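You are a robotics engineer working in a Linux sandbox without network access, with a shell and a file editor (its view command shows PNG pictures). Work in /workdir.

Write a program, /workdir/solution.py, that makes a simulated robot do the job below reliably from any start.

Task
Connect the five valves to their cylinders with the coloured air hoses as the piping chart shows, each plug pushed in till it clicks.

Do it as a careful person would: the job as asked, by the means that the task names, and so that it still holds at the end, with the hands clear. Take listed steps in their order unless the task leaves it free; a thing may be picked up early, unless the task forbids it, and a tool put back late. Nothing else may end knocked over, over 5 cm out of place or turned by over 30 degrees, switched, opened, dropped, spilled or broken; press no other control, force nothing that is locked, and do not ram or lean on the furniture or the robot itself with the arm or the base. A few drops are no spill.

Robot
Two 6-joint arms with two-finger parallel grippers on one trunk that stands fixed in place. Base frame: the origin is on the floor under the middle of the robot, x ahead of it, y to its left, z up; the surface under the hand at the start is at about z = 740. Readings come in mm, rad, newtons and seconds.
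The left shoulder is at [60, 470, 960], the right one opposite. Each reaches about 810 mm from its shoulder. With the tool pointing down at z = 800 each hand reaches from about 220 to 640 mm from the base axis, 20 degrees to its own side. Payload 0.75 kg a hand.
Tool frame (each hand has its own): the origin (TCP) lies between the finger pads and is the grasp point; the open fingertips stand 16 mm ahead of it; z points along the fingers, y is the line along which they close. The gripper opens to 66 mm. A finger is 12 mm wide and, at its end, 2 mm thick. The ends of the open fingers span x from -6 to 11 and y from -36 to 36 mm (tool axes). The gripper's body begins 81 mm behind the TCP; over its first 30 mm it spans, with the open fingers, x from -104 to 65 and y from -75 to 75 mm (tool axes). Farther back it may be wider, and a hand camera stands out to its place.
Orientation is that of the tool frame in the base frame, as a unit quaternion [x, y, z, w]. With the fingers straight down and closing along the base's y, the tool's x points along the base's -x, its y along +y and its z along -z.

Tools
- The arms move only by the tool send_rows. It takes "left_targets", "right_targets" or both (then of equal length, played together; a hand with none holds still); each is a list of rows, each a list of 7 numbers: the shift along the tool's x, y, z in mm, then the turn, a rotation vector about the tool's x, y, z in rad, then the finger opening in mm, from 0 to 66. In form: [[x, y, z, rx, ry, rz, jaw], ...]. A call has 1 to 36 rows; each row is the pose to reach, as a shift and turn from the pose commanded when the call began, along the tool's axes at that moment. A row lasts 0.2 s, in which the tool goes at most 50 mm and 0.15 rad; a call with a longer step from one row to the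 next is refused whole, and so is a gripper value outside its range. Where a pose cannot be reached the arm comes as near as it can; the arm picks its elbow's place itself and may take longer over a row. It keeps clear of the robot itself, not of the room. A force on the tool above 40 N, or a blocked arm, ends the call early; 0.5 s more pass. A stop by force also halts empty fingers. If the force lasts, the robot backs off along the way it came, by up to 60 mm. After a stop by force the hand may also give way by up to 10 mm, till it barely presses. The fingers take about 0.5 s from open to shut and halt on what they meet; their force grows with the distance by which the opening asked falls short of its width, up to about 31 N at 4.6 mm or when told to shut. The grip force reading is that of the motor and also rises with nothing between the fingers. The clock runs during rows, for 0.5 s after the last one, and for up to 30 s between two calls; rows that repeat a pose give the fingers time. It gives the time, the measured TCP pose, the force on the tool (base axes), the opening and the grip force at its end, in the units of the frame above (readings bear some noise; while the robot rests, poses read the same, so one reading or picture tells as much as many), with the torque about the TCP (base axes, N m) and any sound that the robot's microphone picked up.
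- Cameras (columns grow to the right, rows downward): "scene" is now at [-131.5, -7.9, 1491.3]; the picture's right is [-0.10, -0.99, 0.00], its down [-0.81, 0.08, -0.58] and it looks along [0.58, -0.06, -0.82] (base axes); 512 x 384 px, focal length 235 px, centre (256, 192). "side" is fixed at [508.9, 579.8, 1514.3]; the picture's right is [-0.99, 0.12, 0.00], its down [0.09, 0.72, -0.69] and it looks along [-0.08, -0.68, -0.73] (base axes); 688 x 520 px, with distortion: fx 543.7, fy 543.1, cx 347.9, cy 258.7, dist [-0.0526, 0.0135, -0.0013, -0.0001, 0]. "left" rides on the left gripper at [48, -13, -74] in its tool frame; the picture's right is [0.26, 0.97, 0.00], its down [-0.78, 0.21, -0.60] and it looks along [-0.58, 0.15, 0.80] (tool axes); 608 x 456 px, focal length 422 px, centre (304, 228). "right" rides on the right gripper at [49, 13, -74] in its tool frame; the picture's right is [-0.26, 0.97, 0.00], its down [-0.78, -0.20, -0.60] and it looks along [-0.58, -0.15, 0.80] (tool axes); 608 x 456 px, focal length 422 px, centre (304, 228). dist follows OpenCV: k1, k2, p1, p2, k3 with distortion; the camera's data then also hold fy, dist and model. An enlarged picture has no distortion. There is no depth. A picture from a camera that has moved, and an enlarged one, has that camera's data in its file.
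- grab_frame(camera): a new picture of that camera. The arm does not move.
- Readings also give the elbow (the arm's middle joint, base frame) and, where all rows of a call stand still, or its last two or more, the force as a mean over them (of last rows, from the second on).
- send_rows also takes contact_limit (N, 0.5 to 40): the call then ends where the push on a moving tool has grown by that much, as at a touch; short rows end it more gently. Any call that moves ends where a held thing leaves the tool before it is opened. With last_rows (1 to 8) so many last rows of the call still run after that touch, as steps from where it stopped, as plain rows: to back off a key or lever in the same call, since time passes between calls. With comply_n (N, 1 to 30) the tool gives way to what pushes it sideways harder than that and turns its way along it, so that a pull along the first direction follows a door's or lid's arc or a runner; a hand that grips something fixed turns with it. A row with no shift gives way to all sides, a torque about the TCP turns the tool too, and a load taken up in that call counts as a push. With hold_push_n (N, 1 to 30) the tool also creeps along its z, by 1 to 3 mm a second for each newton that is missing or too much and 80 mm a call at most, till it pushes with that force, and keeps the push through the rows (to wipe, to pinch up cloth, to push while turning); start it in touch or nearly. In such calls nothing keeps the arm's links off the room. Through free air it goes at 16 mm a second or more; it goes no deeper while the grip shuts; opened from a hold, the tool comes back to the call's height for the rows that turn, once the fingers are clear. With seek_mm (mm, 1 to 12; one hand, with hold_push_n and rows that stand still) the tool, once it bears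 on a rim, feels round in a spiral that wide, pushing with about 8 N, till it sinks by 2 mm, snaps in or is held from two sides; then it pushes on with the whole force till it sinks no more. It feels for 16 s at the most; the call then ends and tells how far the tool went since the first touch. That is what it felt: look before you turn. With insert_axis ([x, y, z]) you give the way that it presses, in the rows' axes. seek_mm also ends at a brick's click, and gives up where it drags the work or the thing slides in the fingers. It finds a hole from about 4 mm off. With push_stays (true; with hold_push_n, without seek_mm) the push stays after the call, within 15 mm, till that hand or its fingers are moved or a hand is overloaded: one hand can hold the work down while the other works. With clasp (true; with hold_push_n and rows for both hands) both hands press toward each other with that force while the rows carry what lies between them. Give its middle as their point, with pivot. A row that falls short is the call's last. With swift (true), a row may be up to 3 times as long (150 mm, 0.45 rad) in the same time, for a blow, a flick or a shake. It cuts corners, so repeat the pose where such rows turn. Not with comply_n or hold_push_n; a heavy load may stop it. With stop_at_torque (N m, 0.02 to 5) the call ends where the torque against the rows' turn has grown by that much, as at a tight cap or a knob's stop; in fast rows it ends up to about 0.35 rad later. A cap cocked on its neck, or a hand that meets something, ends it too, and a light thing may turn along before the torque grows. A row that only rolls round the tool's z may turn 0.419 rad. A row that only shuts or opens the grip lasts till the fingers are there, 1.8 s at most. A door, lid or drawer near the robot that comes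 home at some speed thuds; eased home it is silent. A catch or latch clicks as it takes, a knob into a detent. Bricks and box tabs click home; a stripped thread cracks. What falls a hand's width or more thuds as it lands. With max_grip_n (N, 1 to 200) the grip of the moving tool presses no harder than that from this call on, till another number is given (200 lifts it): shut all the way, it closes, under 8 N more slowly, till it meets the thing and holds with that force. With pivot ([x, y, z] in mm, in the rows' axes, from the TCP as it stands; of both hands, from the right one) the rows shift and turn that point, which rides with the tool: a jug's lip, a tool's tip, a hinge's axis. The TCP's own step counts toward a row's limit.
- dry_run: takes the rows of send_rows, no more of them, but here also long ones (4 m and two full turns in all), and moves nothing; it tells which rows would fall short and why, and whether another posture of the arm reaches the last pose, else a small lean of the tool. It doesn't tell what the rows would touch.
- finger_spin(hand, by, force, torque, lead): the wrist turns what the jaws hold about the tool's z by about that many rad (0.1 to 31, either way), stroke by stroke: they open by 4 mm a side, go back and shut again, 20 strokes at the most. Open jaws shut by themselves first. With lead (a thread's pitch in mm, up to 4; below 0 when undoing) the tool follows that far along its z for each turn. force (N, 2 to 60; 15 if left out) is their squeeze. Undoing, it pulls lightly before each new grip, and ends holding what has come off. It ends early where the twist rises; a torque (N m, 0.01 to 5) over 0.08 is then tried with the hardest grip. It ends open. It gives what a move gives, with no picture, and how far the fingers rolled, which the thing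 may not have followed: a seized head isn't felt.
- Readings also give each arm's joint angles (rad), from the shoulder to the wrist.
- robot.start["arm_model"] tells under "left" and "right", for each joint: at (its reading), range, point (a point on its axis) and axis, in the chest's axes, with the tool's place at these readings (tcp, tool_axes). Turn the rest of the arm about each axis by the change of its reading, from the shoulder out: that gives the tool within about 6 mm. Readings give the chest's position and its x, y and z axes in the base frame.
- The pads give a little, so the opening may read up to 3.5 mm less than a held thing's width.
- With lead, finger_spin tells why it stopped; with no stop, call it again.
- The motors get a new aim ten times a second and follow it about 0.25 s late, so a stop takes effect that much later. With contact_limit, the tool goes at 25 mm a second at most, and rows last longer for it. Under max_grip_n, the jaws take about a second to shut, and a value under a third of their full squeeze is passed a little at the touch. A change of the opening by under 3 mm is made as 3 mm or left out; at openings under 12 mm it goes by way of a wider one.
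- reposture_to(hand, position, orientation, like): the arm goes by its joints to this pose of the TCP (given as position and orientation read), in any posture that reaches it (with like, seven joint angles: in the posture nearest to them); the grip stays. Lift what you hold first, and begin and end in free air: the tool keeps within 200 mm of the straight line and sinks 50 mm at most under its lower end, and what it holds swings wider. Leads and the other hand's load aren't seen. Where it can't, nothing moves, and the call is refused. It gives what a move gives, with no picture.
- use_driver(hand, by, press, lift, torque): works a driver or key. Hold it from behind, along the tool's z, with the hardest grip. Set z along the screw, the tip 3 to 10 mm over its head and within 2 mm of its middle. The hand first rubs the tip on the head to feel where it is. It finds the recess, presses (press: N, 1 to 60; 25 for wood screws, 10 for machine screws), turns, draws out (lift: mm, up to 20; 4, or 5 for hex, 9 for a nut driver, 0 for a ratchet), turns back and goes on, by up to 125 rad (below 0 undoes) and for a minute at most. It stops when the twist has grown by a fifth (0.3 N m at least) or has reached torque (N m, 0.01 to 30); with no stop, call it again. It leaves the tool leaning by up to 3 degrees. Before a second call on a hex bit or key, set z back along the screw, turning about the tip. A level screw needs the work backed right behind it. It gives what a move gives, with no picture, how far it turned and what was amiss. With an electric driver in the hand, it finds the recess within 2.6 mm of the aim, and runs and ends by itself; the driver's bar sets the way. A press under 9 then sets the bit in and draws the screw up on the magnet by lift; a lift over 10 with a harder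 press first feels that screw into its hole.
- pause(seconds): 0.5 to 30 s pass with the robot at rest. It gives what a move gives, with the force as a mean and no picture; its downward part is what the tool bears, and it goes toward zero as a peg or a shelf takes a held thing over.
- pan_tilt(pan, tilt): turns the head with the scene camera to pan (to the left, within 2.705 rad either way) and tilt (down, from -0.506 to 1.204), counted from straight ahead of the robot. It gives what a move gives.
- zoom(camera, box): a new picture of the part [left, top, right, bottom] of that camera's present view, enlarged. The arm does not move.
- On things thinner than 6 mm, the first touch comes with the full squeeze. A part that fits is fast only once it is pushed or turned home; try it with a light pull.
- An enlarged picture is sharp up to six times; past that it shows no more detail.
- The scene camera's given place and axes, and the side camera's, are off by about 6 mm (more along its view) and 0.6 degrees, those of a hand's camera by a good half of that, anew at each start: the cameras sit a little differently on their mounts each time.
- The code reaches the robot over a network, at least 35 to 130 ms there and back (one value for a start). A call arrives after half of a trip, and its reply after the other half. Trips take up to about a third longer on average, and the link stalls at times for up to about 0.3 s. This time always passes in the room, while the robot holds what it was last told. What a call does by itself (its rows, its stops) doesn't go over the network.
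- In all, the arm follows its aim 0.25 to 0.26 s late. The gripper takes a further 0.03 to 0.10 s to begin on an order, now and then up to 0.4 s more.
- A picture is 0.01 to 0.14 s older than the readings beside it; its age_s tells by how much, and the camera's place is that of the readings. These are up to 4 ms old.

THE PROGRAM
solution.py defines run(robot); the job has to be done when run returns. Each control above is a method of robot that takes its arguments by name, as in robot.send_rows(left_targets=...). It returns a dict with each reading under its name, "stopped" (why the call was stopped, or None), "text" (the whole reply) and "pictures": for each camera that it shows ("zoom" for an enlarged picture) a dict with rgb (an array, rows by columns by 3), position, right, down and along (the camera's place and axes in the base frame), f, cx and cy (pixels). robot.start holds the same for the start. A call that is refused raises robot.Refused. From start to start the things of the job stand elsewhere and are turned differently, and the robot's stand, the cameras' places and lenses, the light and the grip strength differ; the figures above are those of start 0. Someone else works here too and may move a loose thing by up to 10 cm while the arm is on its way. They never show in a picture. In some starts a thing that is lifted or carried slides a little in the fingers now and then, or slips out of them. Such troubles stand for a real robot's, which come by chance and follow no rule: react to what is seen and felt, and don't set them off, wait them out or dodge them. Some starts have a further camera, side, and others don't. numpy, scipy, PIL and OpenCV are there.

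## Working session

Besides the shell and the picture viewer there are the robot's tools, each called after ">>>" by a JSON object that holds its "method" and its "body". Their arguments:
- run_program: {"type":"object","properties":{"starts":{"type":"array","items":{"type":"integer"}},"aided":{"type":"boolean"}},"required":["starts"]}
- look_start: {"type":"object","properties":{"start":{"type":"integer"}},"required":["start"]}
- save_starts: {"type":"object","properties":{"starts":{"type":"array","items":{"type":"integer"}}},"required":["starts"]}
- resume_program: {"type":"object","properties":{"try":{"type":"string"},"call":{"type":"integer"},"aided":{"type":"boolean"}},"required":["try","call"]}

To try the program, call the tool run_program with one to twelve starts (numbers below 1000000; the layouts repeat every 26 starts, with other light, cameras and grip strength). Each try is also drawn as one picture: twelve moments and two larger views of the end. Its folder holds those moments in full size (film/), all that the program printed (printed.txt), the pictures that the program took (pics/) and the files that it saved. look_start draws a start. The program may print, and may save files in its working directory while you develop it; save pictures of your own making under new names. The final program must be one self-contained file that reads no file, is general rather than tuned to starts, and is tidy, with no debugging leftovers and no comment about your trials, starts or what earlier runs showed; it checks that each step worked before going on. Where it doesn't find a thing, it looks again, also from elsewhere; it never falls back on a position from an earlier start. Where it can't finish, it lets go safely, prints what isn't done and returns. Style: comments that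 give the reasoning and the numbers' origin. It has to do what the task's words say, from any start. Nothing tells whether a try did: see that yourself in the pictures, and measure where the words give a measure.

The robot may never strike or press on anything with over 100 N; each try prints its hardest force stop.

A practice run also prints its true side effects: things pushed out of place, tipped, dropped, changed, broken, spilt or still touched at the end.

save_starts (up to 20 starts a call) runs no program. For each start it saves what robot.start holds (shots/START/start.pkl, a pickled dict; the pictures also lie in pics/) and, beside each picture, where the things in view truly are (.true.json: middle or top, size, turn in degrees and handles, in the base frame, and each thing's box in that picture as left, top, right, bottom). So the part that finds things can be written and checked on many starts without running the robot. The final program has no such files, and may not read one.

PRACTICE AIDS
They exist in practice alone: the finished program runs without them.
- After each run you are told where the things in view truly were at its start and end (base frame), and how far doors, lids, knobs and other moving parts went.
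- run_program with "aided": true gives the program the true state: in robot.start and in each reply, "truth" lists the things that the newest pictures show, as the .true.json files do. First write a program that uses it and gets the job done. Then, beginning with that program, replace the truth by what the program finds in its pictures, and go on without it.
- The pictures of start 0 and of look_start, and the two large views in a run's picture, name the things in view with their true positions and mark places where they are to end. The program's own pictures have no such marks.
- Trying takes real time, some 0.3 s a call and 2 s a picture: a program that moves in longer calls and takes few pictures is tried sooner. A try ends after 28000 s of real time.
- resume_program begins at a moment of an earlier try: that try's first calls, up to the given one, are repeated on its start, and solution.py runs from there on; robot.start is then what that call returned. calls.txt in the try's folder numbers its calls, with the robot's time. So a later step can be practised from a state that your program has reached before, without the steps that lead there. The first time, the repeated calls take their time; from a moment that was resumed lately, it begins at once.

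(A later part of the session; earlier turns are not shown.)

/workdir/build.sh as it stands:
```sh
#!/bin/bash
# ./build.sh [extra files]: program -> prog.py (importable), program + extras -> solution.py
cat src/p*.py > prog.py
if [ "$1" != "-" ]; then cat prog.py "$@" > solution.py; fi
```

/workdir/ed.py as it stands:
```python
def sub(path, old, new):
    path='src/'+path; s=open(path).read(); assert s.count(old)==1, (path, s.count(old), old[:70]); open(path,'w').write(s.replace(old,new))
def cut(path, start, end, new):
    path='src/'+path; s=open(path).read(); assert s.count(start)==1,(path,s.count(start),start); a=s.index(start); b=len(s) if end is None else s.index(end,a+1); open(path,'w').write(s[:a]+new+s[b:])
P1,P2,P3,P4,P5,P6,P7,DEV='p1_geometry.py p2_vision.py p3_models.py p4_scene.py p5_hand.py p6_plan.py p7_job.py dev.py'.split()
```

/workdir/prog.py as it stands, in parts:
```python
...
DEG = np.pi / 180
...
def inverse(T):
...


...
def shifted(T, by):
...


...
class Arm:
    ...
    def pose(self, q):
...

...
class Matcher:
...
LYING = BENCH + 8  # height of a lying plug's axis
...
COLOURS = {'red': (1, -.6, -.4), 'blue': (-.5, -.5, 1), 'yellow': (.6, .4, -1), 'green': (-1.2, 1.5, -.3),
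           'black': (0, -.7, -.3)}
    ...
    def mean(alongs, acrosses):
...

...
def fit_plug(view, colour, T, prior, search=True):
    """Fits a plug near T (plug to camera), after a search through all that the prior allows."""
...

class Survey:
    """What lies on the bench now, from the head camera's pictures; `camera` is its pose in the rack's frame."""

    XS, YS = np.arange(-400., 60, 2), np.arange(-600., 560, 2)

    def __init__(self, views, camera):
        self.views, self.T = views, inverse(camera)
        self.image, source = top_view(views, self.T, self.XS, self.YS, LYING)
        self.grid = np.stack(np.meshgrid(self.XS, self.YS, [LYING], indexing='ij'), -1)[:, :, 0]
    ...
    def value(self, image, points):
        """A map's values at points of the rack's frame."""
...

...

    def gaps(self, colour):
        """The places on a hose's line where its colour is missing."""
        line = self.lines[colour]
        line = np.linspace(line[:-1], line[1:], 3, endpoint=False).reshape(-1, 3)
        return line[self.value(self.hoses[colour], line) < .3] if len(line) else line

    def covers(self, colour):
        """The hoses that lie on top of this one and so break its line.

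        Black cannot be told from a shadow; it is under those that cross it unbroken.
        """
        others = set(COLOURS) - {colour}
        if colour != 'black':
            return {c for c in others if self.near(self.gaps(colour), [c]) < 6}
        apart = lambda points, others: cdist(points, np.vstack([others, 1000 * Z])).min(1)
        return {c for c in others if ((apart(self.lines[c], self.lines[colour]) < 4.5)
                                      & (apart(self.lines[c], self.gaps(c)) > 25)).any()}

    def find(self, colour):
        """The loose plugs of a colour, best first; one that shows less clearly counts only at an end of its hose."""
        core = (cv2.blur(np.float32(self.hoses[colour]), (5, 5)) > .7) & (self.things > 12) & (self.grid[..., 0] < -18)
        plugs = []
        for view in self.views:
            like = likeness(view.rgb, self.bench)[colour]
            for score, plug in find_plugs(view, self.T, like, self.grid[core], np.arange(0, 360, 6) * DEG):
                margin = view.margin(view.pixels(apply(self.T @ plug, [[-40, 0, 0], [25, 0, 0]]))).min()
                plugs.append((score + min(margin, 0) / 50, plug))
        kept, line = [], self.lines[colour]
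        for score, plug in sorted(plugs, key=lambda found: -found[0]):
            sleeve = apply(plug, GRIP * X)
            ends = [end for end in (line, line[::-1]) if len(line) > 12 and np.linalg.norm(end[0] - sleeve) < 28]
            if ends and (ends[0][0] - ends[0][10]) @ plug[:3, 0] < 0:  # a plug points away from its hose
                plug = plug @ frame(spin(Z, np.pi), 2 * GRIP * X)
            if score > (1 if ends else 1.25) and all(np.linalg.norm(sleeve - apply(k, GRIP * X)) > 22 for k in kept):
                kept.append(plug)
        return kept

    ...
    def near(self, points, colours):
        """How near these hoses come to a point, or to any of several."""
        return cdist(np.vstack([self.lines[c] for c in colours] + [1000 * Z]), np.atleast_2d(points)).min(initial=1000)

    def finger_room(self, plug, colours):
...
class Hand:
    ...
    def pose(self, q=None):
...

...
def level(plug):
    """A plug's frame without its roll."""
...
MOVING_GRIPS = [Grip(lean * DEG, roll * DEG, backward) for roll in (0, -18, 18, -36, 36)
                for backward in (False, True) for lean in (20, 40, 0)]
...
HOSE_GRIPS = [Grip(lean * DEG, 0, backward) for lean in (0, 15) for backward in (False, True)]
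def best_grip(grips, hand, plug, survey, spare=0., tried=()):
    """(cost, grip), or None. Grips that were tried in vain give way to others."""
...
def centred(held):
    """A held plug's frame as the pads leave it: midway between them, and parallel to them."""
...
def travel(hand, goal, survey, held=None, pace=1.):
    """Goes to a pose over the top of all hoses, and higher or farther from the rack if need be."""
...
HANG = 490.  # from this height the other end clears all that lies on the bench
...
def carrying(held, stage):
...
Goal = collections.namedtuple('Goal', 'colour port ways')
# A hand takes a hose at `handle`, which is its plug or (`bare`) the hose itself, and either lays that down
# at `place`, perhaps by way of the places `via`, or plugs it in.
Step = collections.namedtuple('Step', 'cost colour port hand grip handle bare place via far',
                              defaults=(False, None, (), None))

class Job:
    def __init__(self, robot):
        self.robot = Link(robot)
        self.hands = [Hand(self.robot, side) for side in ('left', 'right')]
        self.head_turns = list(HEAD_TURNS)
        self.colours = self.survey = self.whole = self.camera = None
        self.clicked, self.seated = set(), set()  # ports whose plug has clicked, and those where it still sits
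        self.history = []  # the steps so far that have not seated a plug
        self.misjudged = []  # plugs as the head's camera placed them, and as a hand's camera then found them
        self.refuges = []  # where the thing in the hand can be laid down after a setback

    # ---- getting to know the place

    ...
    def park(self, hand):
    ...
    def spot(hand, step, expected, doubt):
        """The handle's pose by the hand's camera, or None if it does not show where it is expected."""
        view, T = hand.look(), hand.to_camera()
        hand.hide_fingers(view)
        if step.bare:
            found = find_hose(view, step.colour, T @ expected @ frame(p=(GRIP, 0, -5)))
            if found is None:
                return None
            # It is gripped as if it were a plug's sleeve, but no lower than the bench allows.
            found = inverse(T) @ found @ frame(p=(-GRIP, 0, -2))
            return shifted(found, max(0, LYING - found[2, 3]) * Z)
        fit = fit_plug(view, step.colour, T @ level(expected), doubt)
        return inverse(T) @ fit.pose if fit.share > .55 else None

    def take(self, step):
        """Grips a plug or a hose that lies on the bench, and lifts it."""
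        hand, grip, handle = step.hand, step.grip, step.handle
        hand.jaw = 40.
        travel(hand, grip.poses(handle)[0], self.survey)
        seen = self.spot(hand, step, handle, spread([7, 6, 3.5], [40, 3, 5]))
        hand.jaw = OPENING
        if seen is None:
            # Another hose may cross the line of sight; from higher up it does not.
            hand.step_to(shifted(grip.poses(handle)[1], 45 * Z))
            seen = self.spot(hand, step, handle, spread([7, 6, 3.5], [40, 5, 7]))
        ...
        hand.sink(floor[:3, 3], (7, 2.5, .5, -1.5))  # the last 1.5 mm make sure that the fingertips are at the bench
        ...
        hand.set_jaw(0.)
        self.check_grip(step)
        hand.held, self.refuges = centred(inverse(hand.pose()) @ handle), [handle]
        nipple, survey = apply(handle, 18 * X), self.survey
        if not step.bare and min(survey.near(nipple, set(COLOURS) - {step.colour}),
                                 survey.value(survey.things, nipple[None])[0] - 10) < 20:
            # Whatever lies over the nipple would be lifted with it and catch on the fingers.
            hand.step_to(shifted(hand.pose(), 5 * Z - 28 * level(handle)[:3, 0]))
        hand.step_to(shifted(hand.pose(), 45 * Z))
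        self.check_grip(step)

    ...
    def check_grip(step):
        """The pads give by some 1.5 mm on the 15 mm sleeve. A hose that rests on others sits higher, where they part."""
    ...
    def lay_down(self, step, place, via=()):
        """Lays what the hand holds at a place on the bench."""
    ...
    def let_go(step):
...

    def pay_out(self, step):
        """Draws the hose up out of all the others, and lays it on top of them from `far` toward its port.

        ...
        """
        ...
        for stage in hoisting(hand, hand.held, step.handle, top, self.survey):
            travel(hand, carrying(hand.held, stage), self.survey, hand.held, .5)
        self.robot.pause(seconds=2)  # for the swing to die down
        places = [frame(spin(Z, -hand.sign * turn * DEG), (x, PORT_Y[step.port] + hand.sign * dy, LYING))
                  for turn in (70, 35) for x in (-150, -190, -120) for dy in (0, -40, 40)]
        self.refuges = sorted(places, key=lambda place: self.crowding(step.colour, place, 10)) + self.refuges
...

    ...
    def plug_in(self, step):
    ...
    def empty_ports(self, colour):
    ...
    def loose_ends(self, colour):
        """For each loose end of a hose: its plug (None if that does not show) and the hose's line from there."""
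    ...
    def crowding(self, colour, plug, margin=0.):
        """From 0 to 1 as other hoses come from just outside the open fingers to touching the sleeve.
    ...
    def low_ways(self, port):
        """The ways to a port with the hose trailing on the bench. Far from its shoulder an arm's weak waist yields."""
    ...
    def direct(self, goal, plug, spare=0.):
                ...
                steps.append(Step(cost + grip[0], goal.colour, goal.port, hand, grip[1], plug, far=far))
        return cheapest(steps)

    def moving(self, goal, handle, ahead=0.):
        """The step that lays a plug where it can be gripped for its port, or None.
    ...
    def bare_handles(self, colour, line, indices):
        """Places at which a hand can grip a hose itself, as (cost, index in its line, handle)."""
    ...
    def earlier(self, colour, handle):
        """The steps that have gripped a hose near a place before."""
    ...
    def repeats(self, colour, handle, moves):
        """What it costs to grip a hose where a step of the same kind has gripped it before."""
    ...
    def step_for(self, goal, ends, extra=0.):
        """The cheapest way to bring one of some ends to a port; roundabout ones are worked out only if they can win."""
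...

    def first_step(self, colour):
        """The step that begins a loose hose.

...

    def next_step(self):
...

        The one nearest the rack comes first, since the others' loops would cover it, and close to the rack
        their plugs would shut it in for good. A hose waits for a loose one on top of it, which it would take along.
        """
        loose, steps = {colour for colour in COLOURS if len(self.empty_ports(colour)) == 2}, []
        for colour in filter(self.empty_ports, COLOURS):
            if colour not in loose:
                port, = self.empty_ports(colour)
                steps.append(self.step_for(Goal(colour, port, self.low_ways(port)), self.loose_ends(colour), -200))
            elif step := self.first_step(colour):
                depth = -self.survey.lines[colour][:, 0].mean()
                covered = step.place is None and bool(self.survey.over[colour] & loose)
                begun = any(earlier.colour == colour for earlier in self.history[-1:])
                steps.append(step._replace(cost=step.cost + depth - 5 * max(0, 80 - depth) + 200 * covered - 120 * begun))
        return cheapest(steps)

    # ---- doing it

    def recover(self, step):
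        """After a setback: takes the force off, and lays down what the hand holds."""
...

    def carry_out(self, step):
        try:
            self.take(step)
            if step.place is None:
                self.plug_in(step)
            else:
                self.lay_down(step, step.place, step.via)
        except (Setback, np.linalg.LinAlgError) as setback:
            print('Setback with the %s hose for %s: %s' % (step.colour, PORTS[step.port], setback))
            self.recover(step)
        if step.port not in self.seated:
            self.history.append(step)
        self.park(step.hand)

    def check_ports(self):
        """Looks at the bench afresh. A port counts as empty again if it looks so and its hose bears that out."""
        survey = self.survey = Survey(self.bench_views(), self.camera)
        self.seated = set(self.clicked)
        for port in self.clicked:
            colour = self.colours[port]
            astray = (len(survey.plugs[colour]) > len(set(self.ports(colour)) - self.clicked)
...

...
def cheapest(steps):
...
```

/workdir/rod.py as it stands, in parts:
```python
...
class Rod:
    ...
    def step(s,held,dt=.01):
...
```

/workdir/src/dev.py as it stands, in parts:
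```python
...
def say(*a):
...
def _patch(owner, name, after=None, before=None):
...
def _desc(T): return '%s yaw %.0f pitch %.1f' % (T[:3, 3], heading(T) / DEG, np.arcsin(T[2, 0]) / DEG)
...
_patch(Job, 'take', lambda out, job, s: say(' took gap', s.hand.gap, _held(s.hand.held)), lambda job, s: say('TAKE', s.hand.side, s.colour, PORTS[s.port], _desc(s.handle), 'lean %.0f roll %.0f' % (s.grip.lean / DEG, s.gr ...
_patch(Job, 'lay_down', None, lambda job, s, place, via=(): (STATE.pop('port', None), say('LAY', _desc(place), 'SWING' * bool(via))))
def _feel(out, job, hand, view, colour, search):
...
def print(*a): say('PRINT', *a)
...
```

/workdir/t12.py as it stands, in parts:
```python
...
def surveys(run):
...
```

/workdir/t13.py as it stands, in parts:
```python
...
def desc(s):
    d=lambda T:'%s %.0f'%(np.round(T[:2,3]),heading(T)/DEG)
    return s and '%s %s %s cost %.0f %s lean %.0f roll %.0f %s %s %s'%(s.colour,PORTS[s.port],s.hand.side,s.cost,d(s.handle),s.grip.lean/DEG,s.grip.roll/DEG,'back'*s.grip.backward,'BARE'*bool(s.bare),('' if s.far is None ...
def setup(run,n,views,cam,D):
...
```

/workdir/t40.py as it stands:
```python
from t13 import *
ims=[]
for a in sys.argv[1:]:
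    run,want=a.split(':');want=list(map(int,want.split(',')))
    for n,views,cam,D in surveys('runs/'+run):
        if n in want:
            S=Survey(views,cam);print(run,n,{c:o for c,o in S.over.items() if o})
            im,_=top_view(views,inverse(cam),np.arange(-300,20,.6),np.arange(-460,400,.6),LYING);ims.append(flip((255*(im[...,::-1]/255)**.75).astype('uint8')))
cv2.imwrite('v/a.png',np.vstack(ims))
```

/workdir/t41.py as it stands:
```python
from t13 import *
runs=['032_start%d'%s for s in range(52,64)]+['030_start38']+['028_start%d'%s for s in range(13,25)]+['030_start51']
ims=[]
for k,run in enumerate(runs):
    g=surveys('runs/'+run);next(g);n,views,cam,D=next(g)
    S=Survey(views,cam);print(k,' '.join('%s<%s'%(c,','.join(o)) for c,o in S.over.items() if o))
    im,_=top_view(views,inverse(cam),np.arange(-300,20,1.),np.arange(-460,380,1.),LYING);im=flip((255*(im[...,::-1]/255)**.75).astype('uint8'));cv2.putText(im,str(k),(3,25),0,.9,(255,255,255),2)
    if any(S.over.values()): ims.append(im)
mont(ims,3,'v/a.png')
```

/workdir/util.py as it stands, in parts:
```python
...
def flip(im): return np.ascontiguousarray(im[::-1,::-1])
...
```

```bash
cd /workdir && python3 - <<'E'
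from ed import *
sub(P7,'''        fit = fit_plug(view, step.colour, T @ level(expected), doubt)
        return inverse(T) @ fit.pose if fit.share > .55 else None
''','''        fit = fit_plug(view, step.colour, T @ level(expected), doubt)
        # A plug that seems sunk in the bench by more than the arm's error is nearer to the camera than it seems.
        plug = inverse(T) @ fit.pose
        ray = plug[:3, 3] - inverse(T)[:3, 3]
        return shifted(plug, max(0, LYING - 2 - plug[2, 3]) * ray / ray[2]) if fit.share > .55 else None
''')
sub(P7,'''    def take(self, step):
        """Grips a plug or a hose that lies on the bench, and lifts it."""
''','''    def grasp(self, step):
        """Shuts the fingers on a plug or a hose that lies on the bench; gives the handle's pose."""
''')
sub(P7,'''        self.check_grip(step)
        hand.held, self.refuges = centred(inverse(hand.pose()) @ handle), [handle]
''','''        self.check_grip(step)
        return handle

    def take(self, step):
        """Grips a plug or a hose and lifts it."""
        hand, handle = step.hand, self.grasp(step)
        hand.held, self.refuges = centred(inverse(hand.pose()) @ handle), [handle]
''')
sub(P7,'''# at `place`, perhaps by way of the places `via`, or plugs it in.
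Step = collections.namedtuple('Step', 'cost colour port hand grip handle bare place via far',
                              defaults=(False, None, (), None))''','''# at `place`, perhaps by way of the places `via`, or plugs it in. By the step `pin` the other hand helps.
Step = collections.namedtuple('Step', 'cost colour port hand grip handle bare place via far pin',
                              defaults=(False, None, (), None, None))''')
sub(P7,'''        self.refuges = []  # where the thing in the hand can be laid down after a setback
''','''        self.refuges = []  # where the thing in the hand can be laid down after a setback
        self.pin = None  # the step by which a hand is holding a hose down
''')
sub(P7,'''    def pay_out(self, step):''','''    def unpin(self):
        if self.pin:
            pin, self.pin = self.pin, None
            with contextlib.suppress(Setback):
                self.let_go(pin)
            self.park(pin.hand)

    def pay_out(self, step):''')
sub(P7,'''            travel(hand, carrying(hand.held, stage), self.survey, hand.held, .5)
''','''            travel(hand, carrying(hand.held, stage), self.survey, hand.held, .5)
            if stage[2] > HANG - 1:
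                self.unpin()
''')
sub(P7,'''    def first_step(self, colour):''','''    def pinned(self, step):
        """A step for a loose hose, made safe against the loose hoses on top of it, or else made dear.

        They would be lifted along and might fall off the bench. It is best to connect them first, but hoses
        that are twisted together cover each other; then the other hand holds one down during the lift.
        """
        covers = [c for c in self.survey.over[step.colour] if len(self.empty_ports(c)) == 2]
        pins, helper = [], next(hand for hand in self.hands if hand is not step.hand)
        for colour in covers if step.far is not None else []:
            line = self.survey.lines[colour]
            handles = [(130 * self.crowding(colour, plug) + self.repeats(colour, plug, False), plug, False)
                       for plug, _ in self.loose_ends(colour) if plug is not None]
            handles += [(cost + 60, handle, True)
                        for cost, _, handle in self.bare_handles(colour, line, range(10, len(line) - 10, 6))]
            for cost, handle, bare in handles:
                if helper.sign * (handle[1, 3] - step.handle[1, 3]) > 250:  # a gripper is 150 mm wide
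                    if grip := best_grip(HOSE_GRIPS if bare else MOVING_GRIPS, helper, handle, self.survey):
                        pins.append(Step(cost + grip[0], colour, None, helper, grip[1], handle, bare))
        pin = cheapest(pins)
        unheld = len(covers) - (pin is not None or step.place is not None)
        return step._replace(pin=pin, cost=step.cost + 200 * len(covers) + 400 * max(0, unheld))

    def first_step(self, colour):''')
sub(P7,'''        return cheapest(steps)

    def next_step(self):''','''        return cheapest(map(self.pinned, filter(None, steps)))

    def next_step(self):''')
cut(P7,'''        The one nearest the rack comes first''','''    # ---- doing it''','''        The one nearest the rack comes first, since the others' loops would cover it,
        and close to the rack their plugs would shut it in for good.
        """
        steps = []
        for colour in COLOURS:
            ports = self.empty_ports(colour)
            if len(ports) == 1:
                goal = Goal(colour, ports[0], self.low_ways(ports[0]))
                steps.append(self.step_for(goal, self.loose_ends(colour), -200))
            elif ports and (step := self.first_step(colour)):
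                depth = -self.survey.lines[colour][:, 0].mean()
                begun = any(earlier.colour == colour and earlier.port is not None for earlier in self.history[-1:])
                steps.append(step._replace(cost=step.cost + depth - 5 * max(0, 80 - depth) - 120 * begun))
        return cheapest(steps)

''')
cut(P7,'''    def carry_out(self, step):''','''    def check_ports(self):''','''    def carry_out(self, step):
        doing = self.pin = step.pin
        try:
            if self.pin:
                self.grasp(self.pin)
            doing = step
            self.take(step)
            if step.place is None:
                self.plug_in(step)
            else:
                self.lay_down(step, step.place, step.via)
        except (Setback, np.linalg.LinAlgError) as setback:
            print('Setback with the %s hose: %s' % (doing.colour, setback))
            self.recover(doing)
        if step.port not in self.seated:
            self.history.append(doing)
        self.unpin()
        self.park(doing.hand)

''')
sub(DEV,"_patch(Job, 'lay_down',","_patch(Job, 'grasp', None, lambda job, s: s.port is None and say('PIN', s.hand.side, s.colour, _desc(s.handle), 'lean %.0f roll %.0f' % (s.grip.lean / DEG, s.grip.roll / DEG), 'BARE' * bool(s.bare), 'cost %.0f' % s.cost))\n_patch(Job, 'lay_down',")
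E
cat sum.sh; sed -i "s/' SWING'\*bool(s.via))$/' SWING'*bool(s.via))+(' PIN %s %s bare %s c%.0f'%(s.pin.colour,d(s.pin.handle),s.pin.bare,s.pin.cost) if s.pin else '')/" t13.py; ./build.sh - ; for s in 55 57 58 59 61; do python3 t13.py runs/032_start$s 31 | tail -1; done; python3 t13.py runs/032_start58 53 | tail -1;  python3 t13.py runs/032_start59 146 | tail -1; python3 t13.py runs/032_start61 147 169 261 | grep -v "^  "
```

```text
#!/bin/bash
# one line per step
python3 - "$@" <<'PY'
import sys,re
for run in sys.argv[1:]:
    print('==',run);cur=''
    for l in open(run+'/dev.txt'):
        m=re.match(r'\[(\d+) \d+s\] +(.*)',l)
        if not m: continue
        n,t=m.groups();t=re.sub(r'(-?\d+)\.\d*',r'\1',t) if 'crowd' not in t else t;t=re.sub(r' +',' ',t).replace('[ ','[').replace(' ]',']')
        if t.startswith('TAKE'):
            if cur: print(cur)
            t=re.sub(r'(-?\d+)\.\d*([ \]])',r'\1\2',t.split('crowd')[0])+'cr'+t.split('crowd')[1]
            cur=n+' '+re.sub(r' pitch \S+| -3[01]\]',lambda m:']' if ']' in m.group() else '',t[5:]).replace('VALVE ','').replace('LANE ','L').replace('lean ','l').replace('roll ','r').replace('yaw ','').replace('left','L').replace('right','R').replace('cost ','c')
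        elif t.startswith('LAY'): cur+=' '+re.sub(r' pitch \S+| -3\d\]',lambda m:']' if ']' in m.group() else '',t).replace('yaw ','')
        elif t.startswith('PLUG'): cur+=' PLUG'+(' far'+t.split('far')[1].replace(' -31','') if 'None' not in t else '')
        elif t.startswith('push'): cur+=' +' if 'True' in t else ' x'
        elif t.startswith('PRINT'): cur+=' !'+t.split(': ',1)[-1][:45]
        elif t.startswith('STOPPED'): cur+=' STOP'
        elif t.startswith('SEATED'): cur+=' OK'
        elif 'heard' in t and 'snap' not in t: cur+=' <'+t[:30]+'>'
    print(cur)
PY
31 red VALVE A left cost 170 [-117.  281.] 91 lean 40 roll -12   far [-130.  354.] 2.0s
31 green VALVE E right cost 336 [-140. -238.] -92 lean 40 roll 0   far [-150. -424.] PIN black [-32.  24.] 26 bare False c36 5.0s
31 green VALVE E right cost 106 [ -59. -284.] -95 lean 0 roll 18   -> [-115. -284.] -95 3.6s
31 green VALVE E right cost 169 [-163. -252.] -87 lean 40 roll 0   far [-150. -424.] 1.4s
31 yellow VALVE C left cost -31 [-31. 201.] 89 lean 0 roll 36 back  -> [-167.  321.] 89 2.7s
53 black VALVE D right cost 214 [-200. -332.] -90 lean 40 roll 0   far [-150. -382.] 2.9s
146 blue VALVE B right cost 257 [-261. -150.] -94 lean 40 roll 0   far [-150. -298.] 1.6s
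147 black VALVE D right cost 292 [-200.  -73.] -110 lean 0 roll 0  BARE -> [-219. -113.] -110 2.2s
169 black VALVE D right cost 284 [-212.  -88.] -104 lean 0 roll 0  BARE -> [-219.  -48.] -104 2.2s
261 black VALVE D right cost 272 [-220. -128.] -107 lean 0 roll 0  BARE -> [-219.  -88.] -107 1.6s
```

```bash
cd /workdir && python3 t13.py runs/032_start61 147 ; python3 t40.py 032_start61:147,169,261
```

```text
      red LANE 1 [] | None
      red VALVE A [(28, 'l')] | red VALVE A left cost 28 [-191.  244.] 93 lean 40 roll 0   far [-150.  384.]
      blue VALVE B [(49, 'r')] | blue VALVE B right cost 49 [-249. -287.] -88 lean 40 roll 0   far [-150. -298.]
      blue LANE 3 [] | None
      green VALVE E [(0, 'r')] | green VALVE E right cost 0 [-141. -258.] -101 lean 40 roll 0   far [-150. -424.]
      green LANE 4 [] | None
      black VALVE D [(3, 'r')] | black VALVE D right cost 138 [-200.  -73.] -110 lean 0 roll 0  BARE -> [-219. -113.] -110
      black LIFT [] | None
147 black VALVE D right cost 292 [-200.  -73.] -110 lean 0 roll 0  BARE -> [-219. -113.] -110 2.6s
032_start61 147 {'red': {'yellow', 'black'}, 'green': {'yellow', 'black', 'red'}, 'black': {'yellow'}}
032_start61 169 {'red': {'yellow', 'black'}, 'green': {'yellow', 'black', 'red'}, 'black': {'yellow'}}
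032_start61 261 {'red': {'yellow', 'black', 'blue'}, 'yellow': {'green', 'blue'}, 'green': {'yellow', 'black', 'blue', 'red'}, 'black': {'yellow'}}
```

View /workdir/v/a.png

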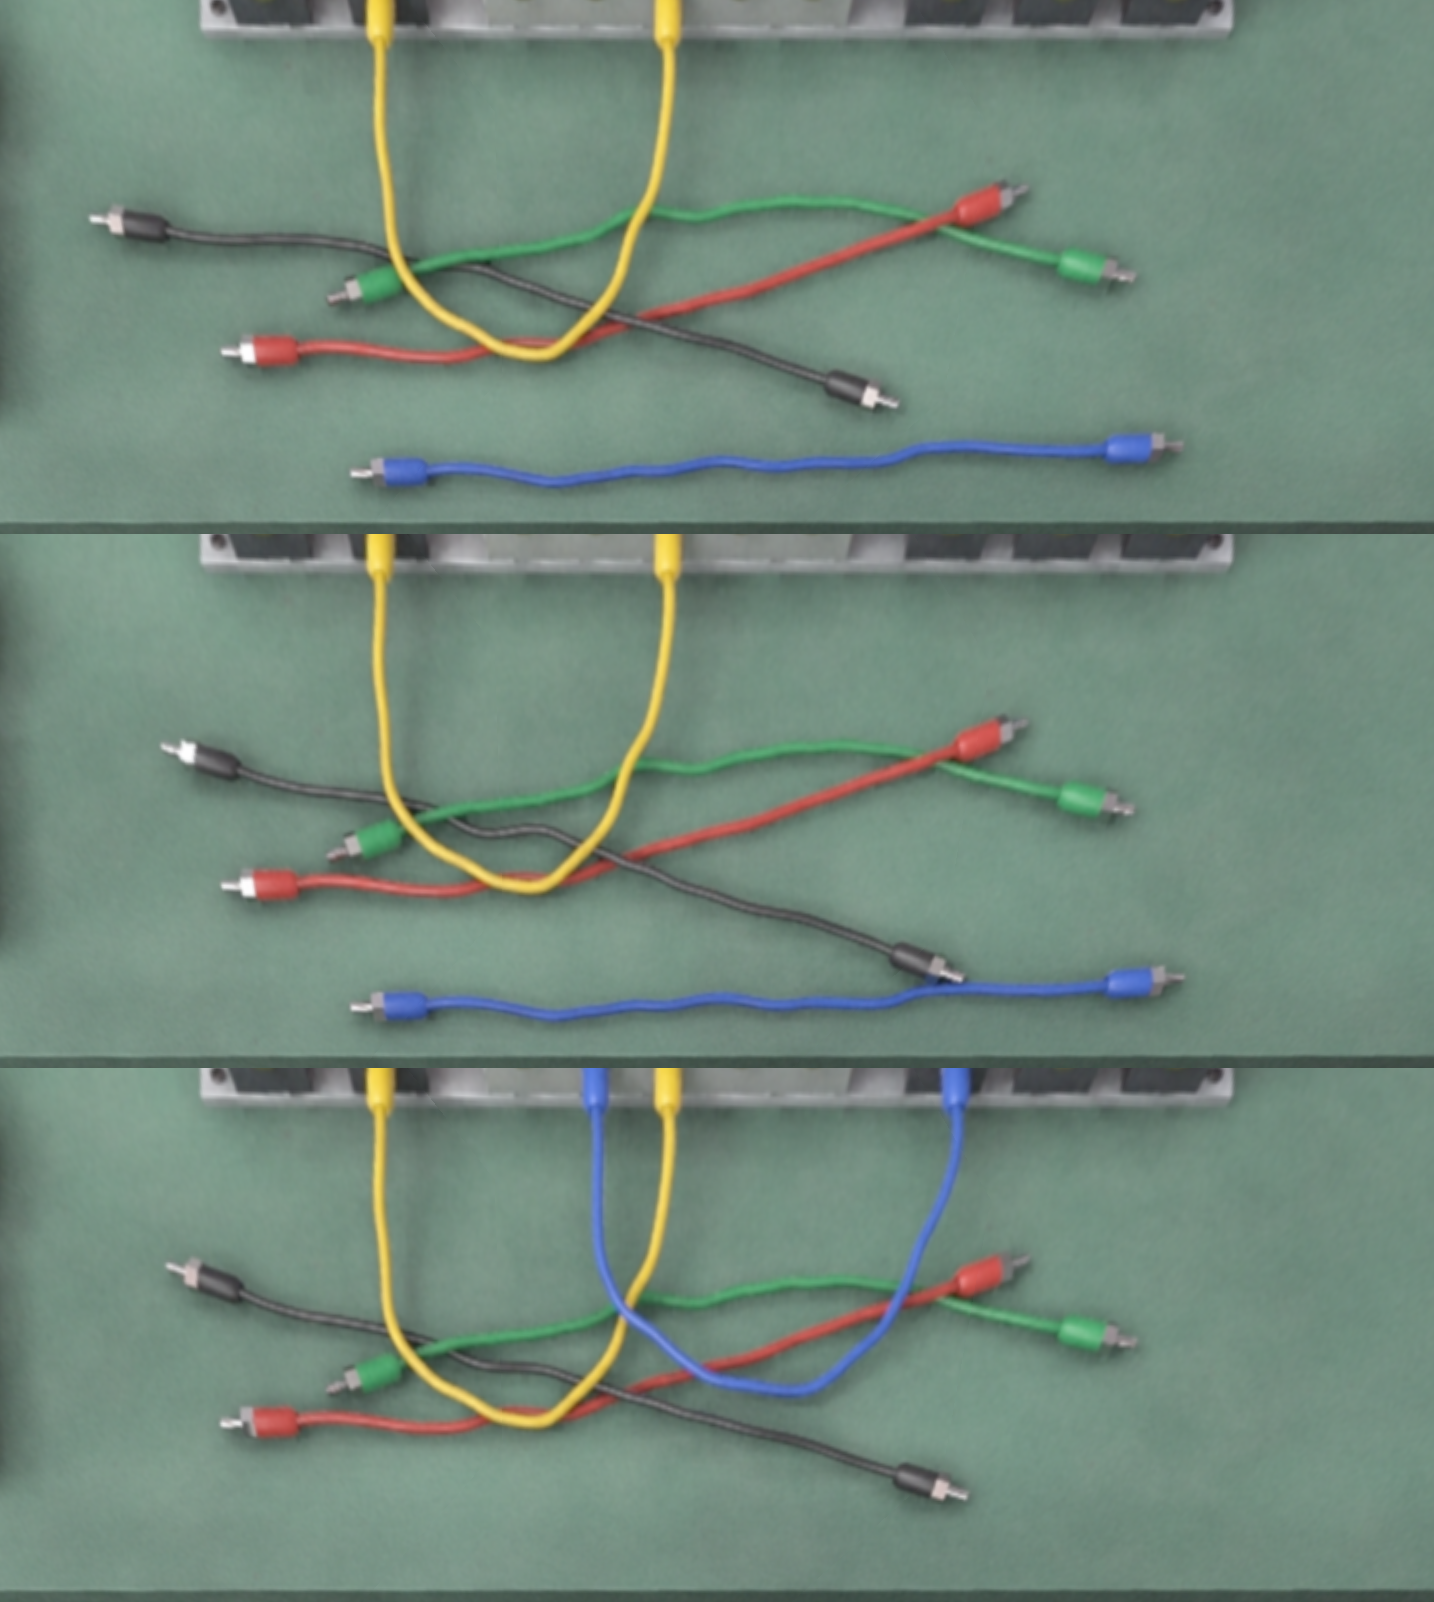

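```bash
cd /workdir && python3 - <<'E'
from ed import *
cut(P4,"    def gaps(self, colour):","    def find(self, colour):",'''    def gaps(self, colour):
        """The places where a hose's colour is missing from its line, for each other hose that passes there."""
        line, others = self.lines[colour], [c for c in COLOURS if c != colour]
        line = np.linspace(line[:-1], line[1:], 3, endpoint=False).reshape(-1, 3)
        line = line[self.value(self.hoses[colour], line) < .3] if len(line) else line
        ranks = [distances(line, self.lines[c]) + 3 * (c == 'black') for c in others]  # black is traced less surely
        return {c: line[(distances(line, self.lines[c]) < 6) & (np.argmin(ranks, 0) == i)] for i, c in enumerate(others)}

    def covers(self, colour):
        """The hoses that lie on top of this one and so break its line.

        Black cannot be told from a shadow; it is under those that cross it unbroken.
        """
        if colour != 'black':
            return {c for c, gaps in self.gaps(colour).items() if len(gaps)}
        return {c for c, line in self.lines.items() if c != colour and (
            (distances(line, self.lines[colour]) < 4.5) & (distances(line, self.gaps(c)[colour]) > 25)).any()}

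''')
sub(P4,'''        return cdist(np.vstack([self.lines[c] for c in colours] + [1000 * Z]), np.atleast_2d(points)).min(initial=1000)
''','''        return min((distances(np.atleast_2d(points), self.lines[c]).min(initial=1000) for c in colours), default=1000)
''')
sub(P4,'''class Survey:''','''def distances(points, others):
    """Each point's distance from the nearest of some others."""
    return cdist(points, others).min(1, initial=1000)


class Survey:''')
sub(P7,'''        The one nearest the rack comes first, since the others' loops would cover it,
        and close to the rack their plugs would shut it in for good.
''','''        The one nearest the rack comes first, since the others' loops would cover it, and close to the rack
        their plugs would shut it in for good. So does one that lies across many others.
''')
sub(P7,'''                steps.append(step._replace(cost=step.cost + depth - 5 * max(0, 80 - depth) - 120 * begun))''','''                under = sum(colour in self.survey.over[c] for c in COLOURS if len(self.empty_ports(c)) == 2)
                steps.append(step._replace(cost=step.cost + depth - 5 * max(0, 80 - depth) - 120 * begun - 60 * under))''')
E
./build.sh - ; python3 t41.py | tr '\n' ';'; echo; python3 t40.py 032_start61:147,169,261; for s in 55 57 58 59 61; do python3 t13.py runs/032_start$s 31 | tail -1; done; python3 t13.py runs/032_start58 53 | tail -1;  python3 t13.py runs/032_start59 146 | tail -1; python3 t13.py runs/032_start61 147 169 261 | grep -v "^  "
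```

```text
0 ;1 ;2 red<green;3 yellow<green green<black black<red;4 ;5 red<black blue<black yellow<black green<black black<blue;6 red<yellow,green green<red;7 red<yellow yellow<red;8 green<black;9 red<black green<red black<green;10 ;11 red<yellow;12 red<black;13 red<yellow;14 yellow<black green<black,red black<red;15 yellow<red,green;16 ;17 green<red;18 yellow<black green<black black<red;19 blue<green black<blue,green;20 red<green yellow<red;21 ;22 green<yellow;23 red<green green<yellow;24 red<green green<yellow;25 blue<black;
032_start61 147 {'red': {'black', 'yellow'}, 'green': {'red', 'black', 'yellow'}, 'black': {'yellow'}}
032_start61 169 {'red': {'black', 'yellow'}, 'green': {'red', 'yellow'}, 'black': {'green', 'yellow'}}
032_start61 261 {'red': {'blue', 'black', 'yellow'}, 'yellow': {'blue', 'green'}, 'green': {'blue', 'red', 'black', 'yellow'}, 'black': {'yellow'}}
31 red VALVE A left cost 110 [-117.  281.] 91 lean 40 roll -12   far [-130.  354.] 1.7s
31 black VALVE D right cost 158 [-256. -325.] -90 lean 40 roll 0   far [-150. -382.] PIN blue [-188.  272.] 89 bare False c0 5.1s
31 green VALVE E right cost 46 [ -59. -284.] -95 lean 0 roll 18   -> [-115. -284.] -95 3.6s
31 green VALVE E right cost 169 [-163. -252.] -87 lean 40 roll 0   far [-150. -424.] 1.5s
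31 yellow VALVE C left cost -31 [-31. 201.] 89 lean 0 roll 36 back  -> [-167.  321.] 89 2.9s
53 green VALVE E right cost 164 [-119. -285.] -100 lean 40 roll 0   far [-150. -424.] PIN red [-78. 289.] 98 bare False c5 3.3s
146 blue VALVE B right cost 257 [-261. -150.] -94 lean 40 roll 0   far [-150. -298.] 2.3s
147 black VALVE D right cost 172 [-200.  -73.] -110 lean 0 roll 0  BARE -> [-219. -113.] -110 2.4s
169 green VALVE E right cost 268 [-141. -258.] -103 lean 40 roll 0   far [-150. -424.] PIN red [-191.  244.] 93 bare False c0 3.5s
261 black VALVE D right cost 152 [-220. -128.] -107 lean 0 roll 0  BARE -> [-219.  -88.] -107 1.9s
```

```bash
cd /workdir && cat > t43.py <<'E'
from t13 import *
np.set_printoptions(precision=0,suppress=True,linewidth=200)
for n,views,cam,D in surveys('runs/032_start61'):
    if n in (147,261):
        S=Survey(views,cam)
        for c,g in S.gaps('green').items(): print(n,c,g[:,:2].round().tolist())
        im=cv2.resize((255*(S.image[...,::-1]/255)**.75).astype('uint8'),None,fx=8,fy=8,interpolation=cv2.INTER_NEAREST)
        for c,col in (('green',(0,255,0)),('black',(255,255,255)),('yellow',(0,255,255))):
            for p in S.lines[c]: cv2.circle(im,(int(((p[1]-S.YS[0])/2+.5)*8),int(((p[0]-S.XS[0])/2+.5)*8)),3,col,-1)
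        m=cv2.resize(np.uint8(S.hoses['green']),None,fx=8,fy=8,interpolation=cv2.INTER_NEAREST)
        cv2.drawContours(im,cv2.findContours(m,cv2.RETR_LIST,cv2.CHAIN_APPROX_NONE)[0],-1,(255,0,255),1)
        cv2.imwrite('v/b%d.png'%n,flip(im[int(200*4):int(300*4),int(660*4):int(840*4)]))
cv2.imwrite('v/a.png',np.vstack([cv2.imread('v/b%d.png'%n) for n in (147,261)]))
E
python3 t43.py
```

```text
147 red [[-114.0, -157.0], [-117.0, -161.0], [-112.0, -154.0], [-115.0, -158.0], [-118.0, -162.0], [-113.0, -156.0], [-116.0, -160.0]]
147 blue []
147 yellow [[-146.0, 158.0], [-144.0, 153.0], [-108.0, 20.0], [-108.0, 15.0], [-108.0, 10.0], [-148.0, 161.0], [-146.0, 156.0], [-108.0, 18.0], [-108.0, 13.0], [-147.0, 159.0], [-145.0, 155.0], [-108.0, 16.0], [-108.0, 12.0]]
147 black [[-143.0, 152.0]]
261 red [[-118.0, -146.0], [-121.0, -150.0], [-121.0, -154.0], [-121.0, -159.0], [-119.0, -147.0], [-121.0, -151.0], [-121.0, -156.0], [-117.0, -145.0], [-120.0, -148.0], [-121.0, -153.0], [-121.0, -158.0]]
261 blue [[-123.0, 29.0], [-112.0, -138.0], [-115.0, -142.0], [-123.0, 28.0], [-113.0, -139.0], [-116.0, -143.0], [-124.0, 31.0], [-122.0, 26.0], [-114.0, -141.0]]
261 yellow [[-155.0, 154.0], [-152.0, 149.0], [-122.0, 24.0], [-120.0, 20.0], [-156.0, 157.0], [-154.0, 152.0], [-121.0, 23.0], [-120.0, 18.0], [-155.0, 155.0], [-153.0, 151.0], [-121.0, 21.0]]
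261 black [[-152.0, 148.0]]
```

View /workdir/v/a.png

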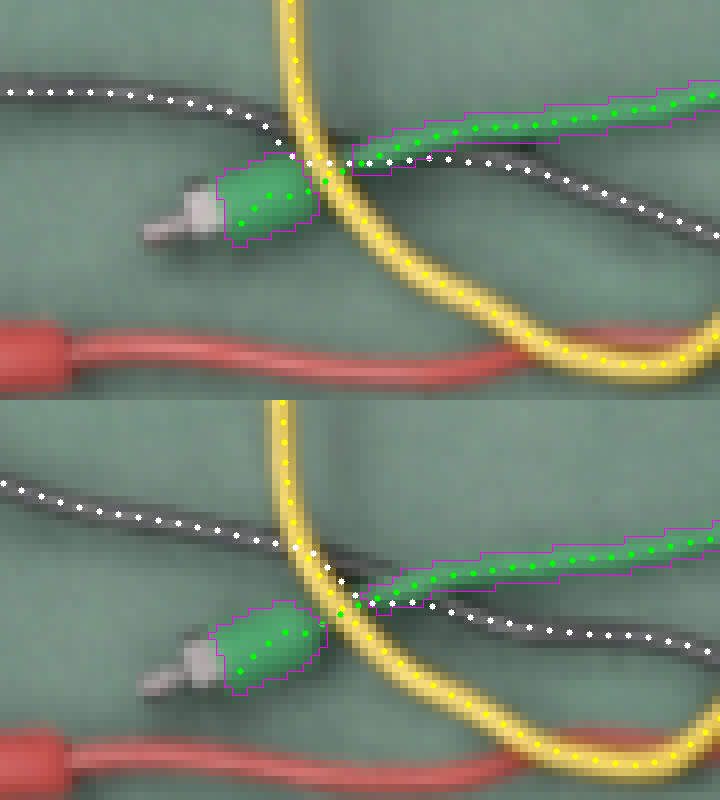

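```bash
cd /workdir && python3 - <<'E'
from ed import *
sub(P4,"3 * (c == 'black') for c in others]  # black is traced less surely","7 * (c == 'black') for c in others]  # black is traced least surely")
E
./build.sh - ; python3 t41.py | tr '\n' ';'; echo; python3 t40.py 032_start61:147,169,261; python3 t13.py runs/032_start61 147 169 261 | grep -v "^  "; awk -F'[][ ]' '$2>=0' runs/032_start63/dev.txt | grep -n "PRINT\|TAKE" | head -40
```

```text
0 ;1 ;2 red<green;3 yellow<green green<black black<red;4 ;5 red<black blue<black yellow<black green<black black<blue;6 red<green,yellow green<red;7 red<yellow yellow<red;8 green<black;9 red<black green<red black<green;10 ;11 red<yellow;12 red<black;13 red<yellow;14 yellow<black green<black,red black<red;15 yellow<green,red;16 ;17 green<red;18 yellow<black green<black black<red;19 blue<green black<green,blue;20 red<green yellow<red;21 ;22 green<yellow;23 red<green green<yellow;24 red<green green<yellow;25 blue<black;
032_start61 147 {'red': {'yellow', 'black'}, 'green': {'red', 'yellow'}, 'black': {'yellow', 'green'}}
032_start61 169 {'red': {'yellow', 'black'}, 'green': {'red', 'yellow'}, 'black': {'yellow', 'green'}}
032_start61 261 {'red': {'blue', 'yellow', 'black'}, 'yellow': {'blue', 'green'}, 'green': {'blue', 'red', 'yellow'}, 'black': {'yellow', 'green'}}
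147 green VALVE E right cost 261 [-141. -258.] -101 lean 40 roll 0   far [-150. -424.] PIN red [-191.  244.] 93 bare False c0 3.9s
169 green VALVE E right cost 268 [-141. -258.] -103 lean 40 roll 0   far [-150. -424.] PIN red [-191.  244.] 93 bare False c0 4.3s
261 green VALVE E right cost 269 [-141. -259.] -102 lean 40 roll 0   far [-150. -424.] PIN red [-193.  244.] 94 bare False c0 3.2s
9:[31 58s] TAKE right green VALVE E [-132.7 -312.4  -31.3] yaw -85 pitch 0.0 lean 40 roll 0   crowd 0.07 cost 163
49:[80 150s] TAKE right green LANE 4 [-188.5 -414.3  -31.3] yaw -77 pitch 0.0 lean 40 roll 0   crowd 0.00 cost -200
126:[158 246s] TAKE left yellow VALVE C [-43.2 124.  -31.3] yaw 87 pitch 0.0 lean 0 roll 36 back  crowd 0.00 cost 182
134:[185 288s] TAKE left red VALVE A [-125.6   60.5  -31.3] yaw 98 pitch 0.0 lean 0 roll 0   crowd 0.00 cost 198
142:[206 325s] TAKE left red VALVE A [-117.6  261.9  -31.3] yaw 99 pitch 0.0 lean 40 roll -12   crowd 0.00 cost 11
185:[260 419s] TAKE left red LANE 1 [-161.1  403.4  -31.3] yaw 74 pitch 0.0 lean 40 roll 12   crowd 0.00 cost -188
220:[303 477s] TAKE left yellow VALVE C [-147.4  202.8  -31.3] yaw 91 pitch 0.0 lean 40 roll -12   crowd 0.00 cost 201
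341:[423 640s] PRINT Setback with the yellow hose for VALVE C: stopped in row 2 (left hand): the force on the tool passed its limit at 40 N (the readings are from after the stop); the commanded pose is now the measured one
348:[437 663s] TAKE left yellow VALVE C [-197.6  340.   -31.3] yaw 87 pitch 0.0 lean 40 roll 0   crowd 0.00 cost 83
357:[451 687s] PRINT Setback with the yellow hose for VALVE C: something holds the hand back
359:[459 699s] TAKE left yellow VALVE C [-197.1  381.8  -31.3] yaw 101 pitch 0.0 lean 40 roll 0   crowd 0.00 cost 112
368:[473 723s] PRINT Setback with the yellow hose for VALVE C: something holds the hand back
370:[481 736s] TAKE left yellow VALVE C [-122.1  -20.1  -31.3] yaw -80 pitch 0.0 lean 40 roll 0   crowd 0.00 cost 257
410:[528 812s] TAKE left yellow LANE 2 [-150.6  341.8  -31.3] yaw 72 pitch 0.0 lean 40 roll 0   crowd 0.00 cost -200
446:[571 870s] TAKE right blue VALVE B [-253.4 -334.2  -31.3] yaw -91 pitch 0.0 lean 40 roll 0   crowd 0.00 cost 285
488:[621 957s] TAKE right blue LANE 3 [-191.2 -292.7  -31.3] yaw -80 pitch 0.0 lean 40 roll 0   crowd 0.00 cost -200
524:[664 1014s] TAKE right black VALVE D [-230.  -204.   -31.3] yaw -90 pitch 0.0 lean 40 roll 0   crowd 0.00 cost 232
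566:[713 1100s] TAKE right black LIFT [-169.  -370.1  -31.3] yaw -72 pitch 0.0 lean 40 roll 0   crowd 0.00 cost -194
```

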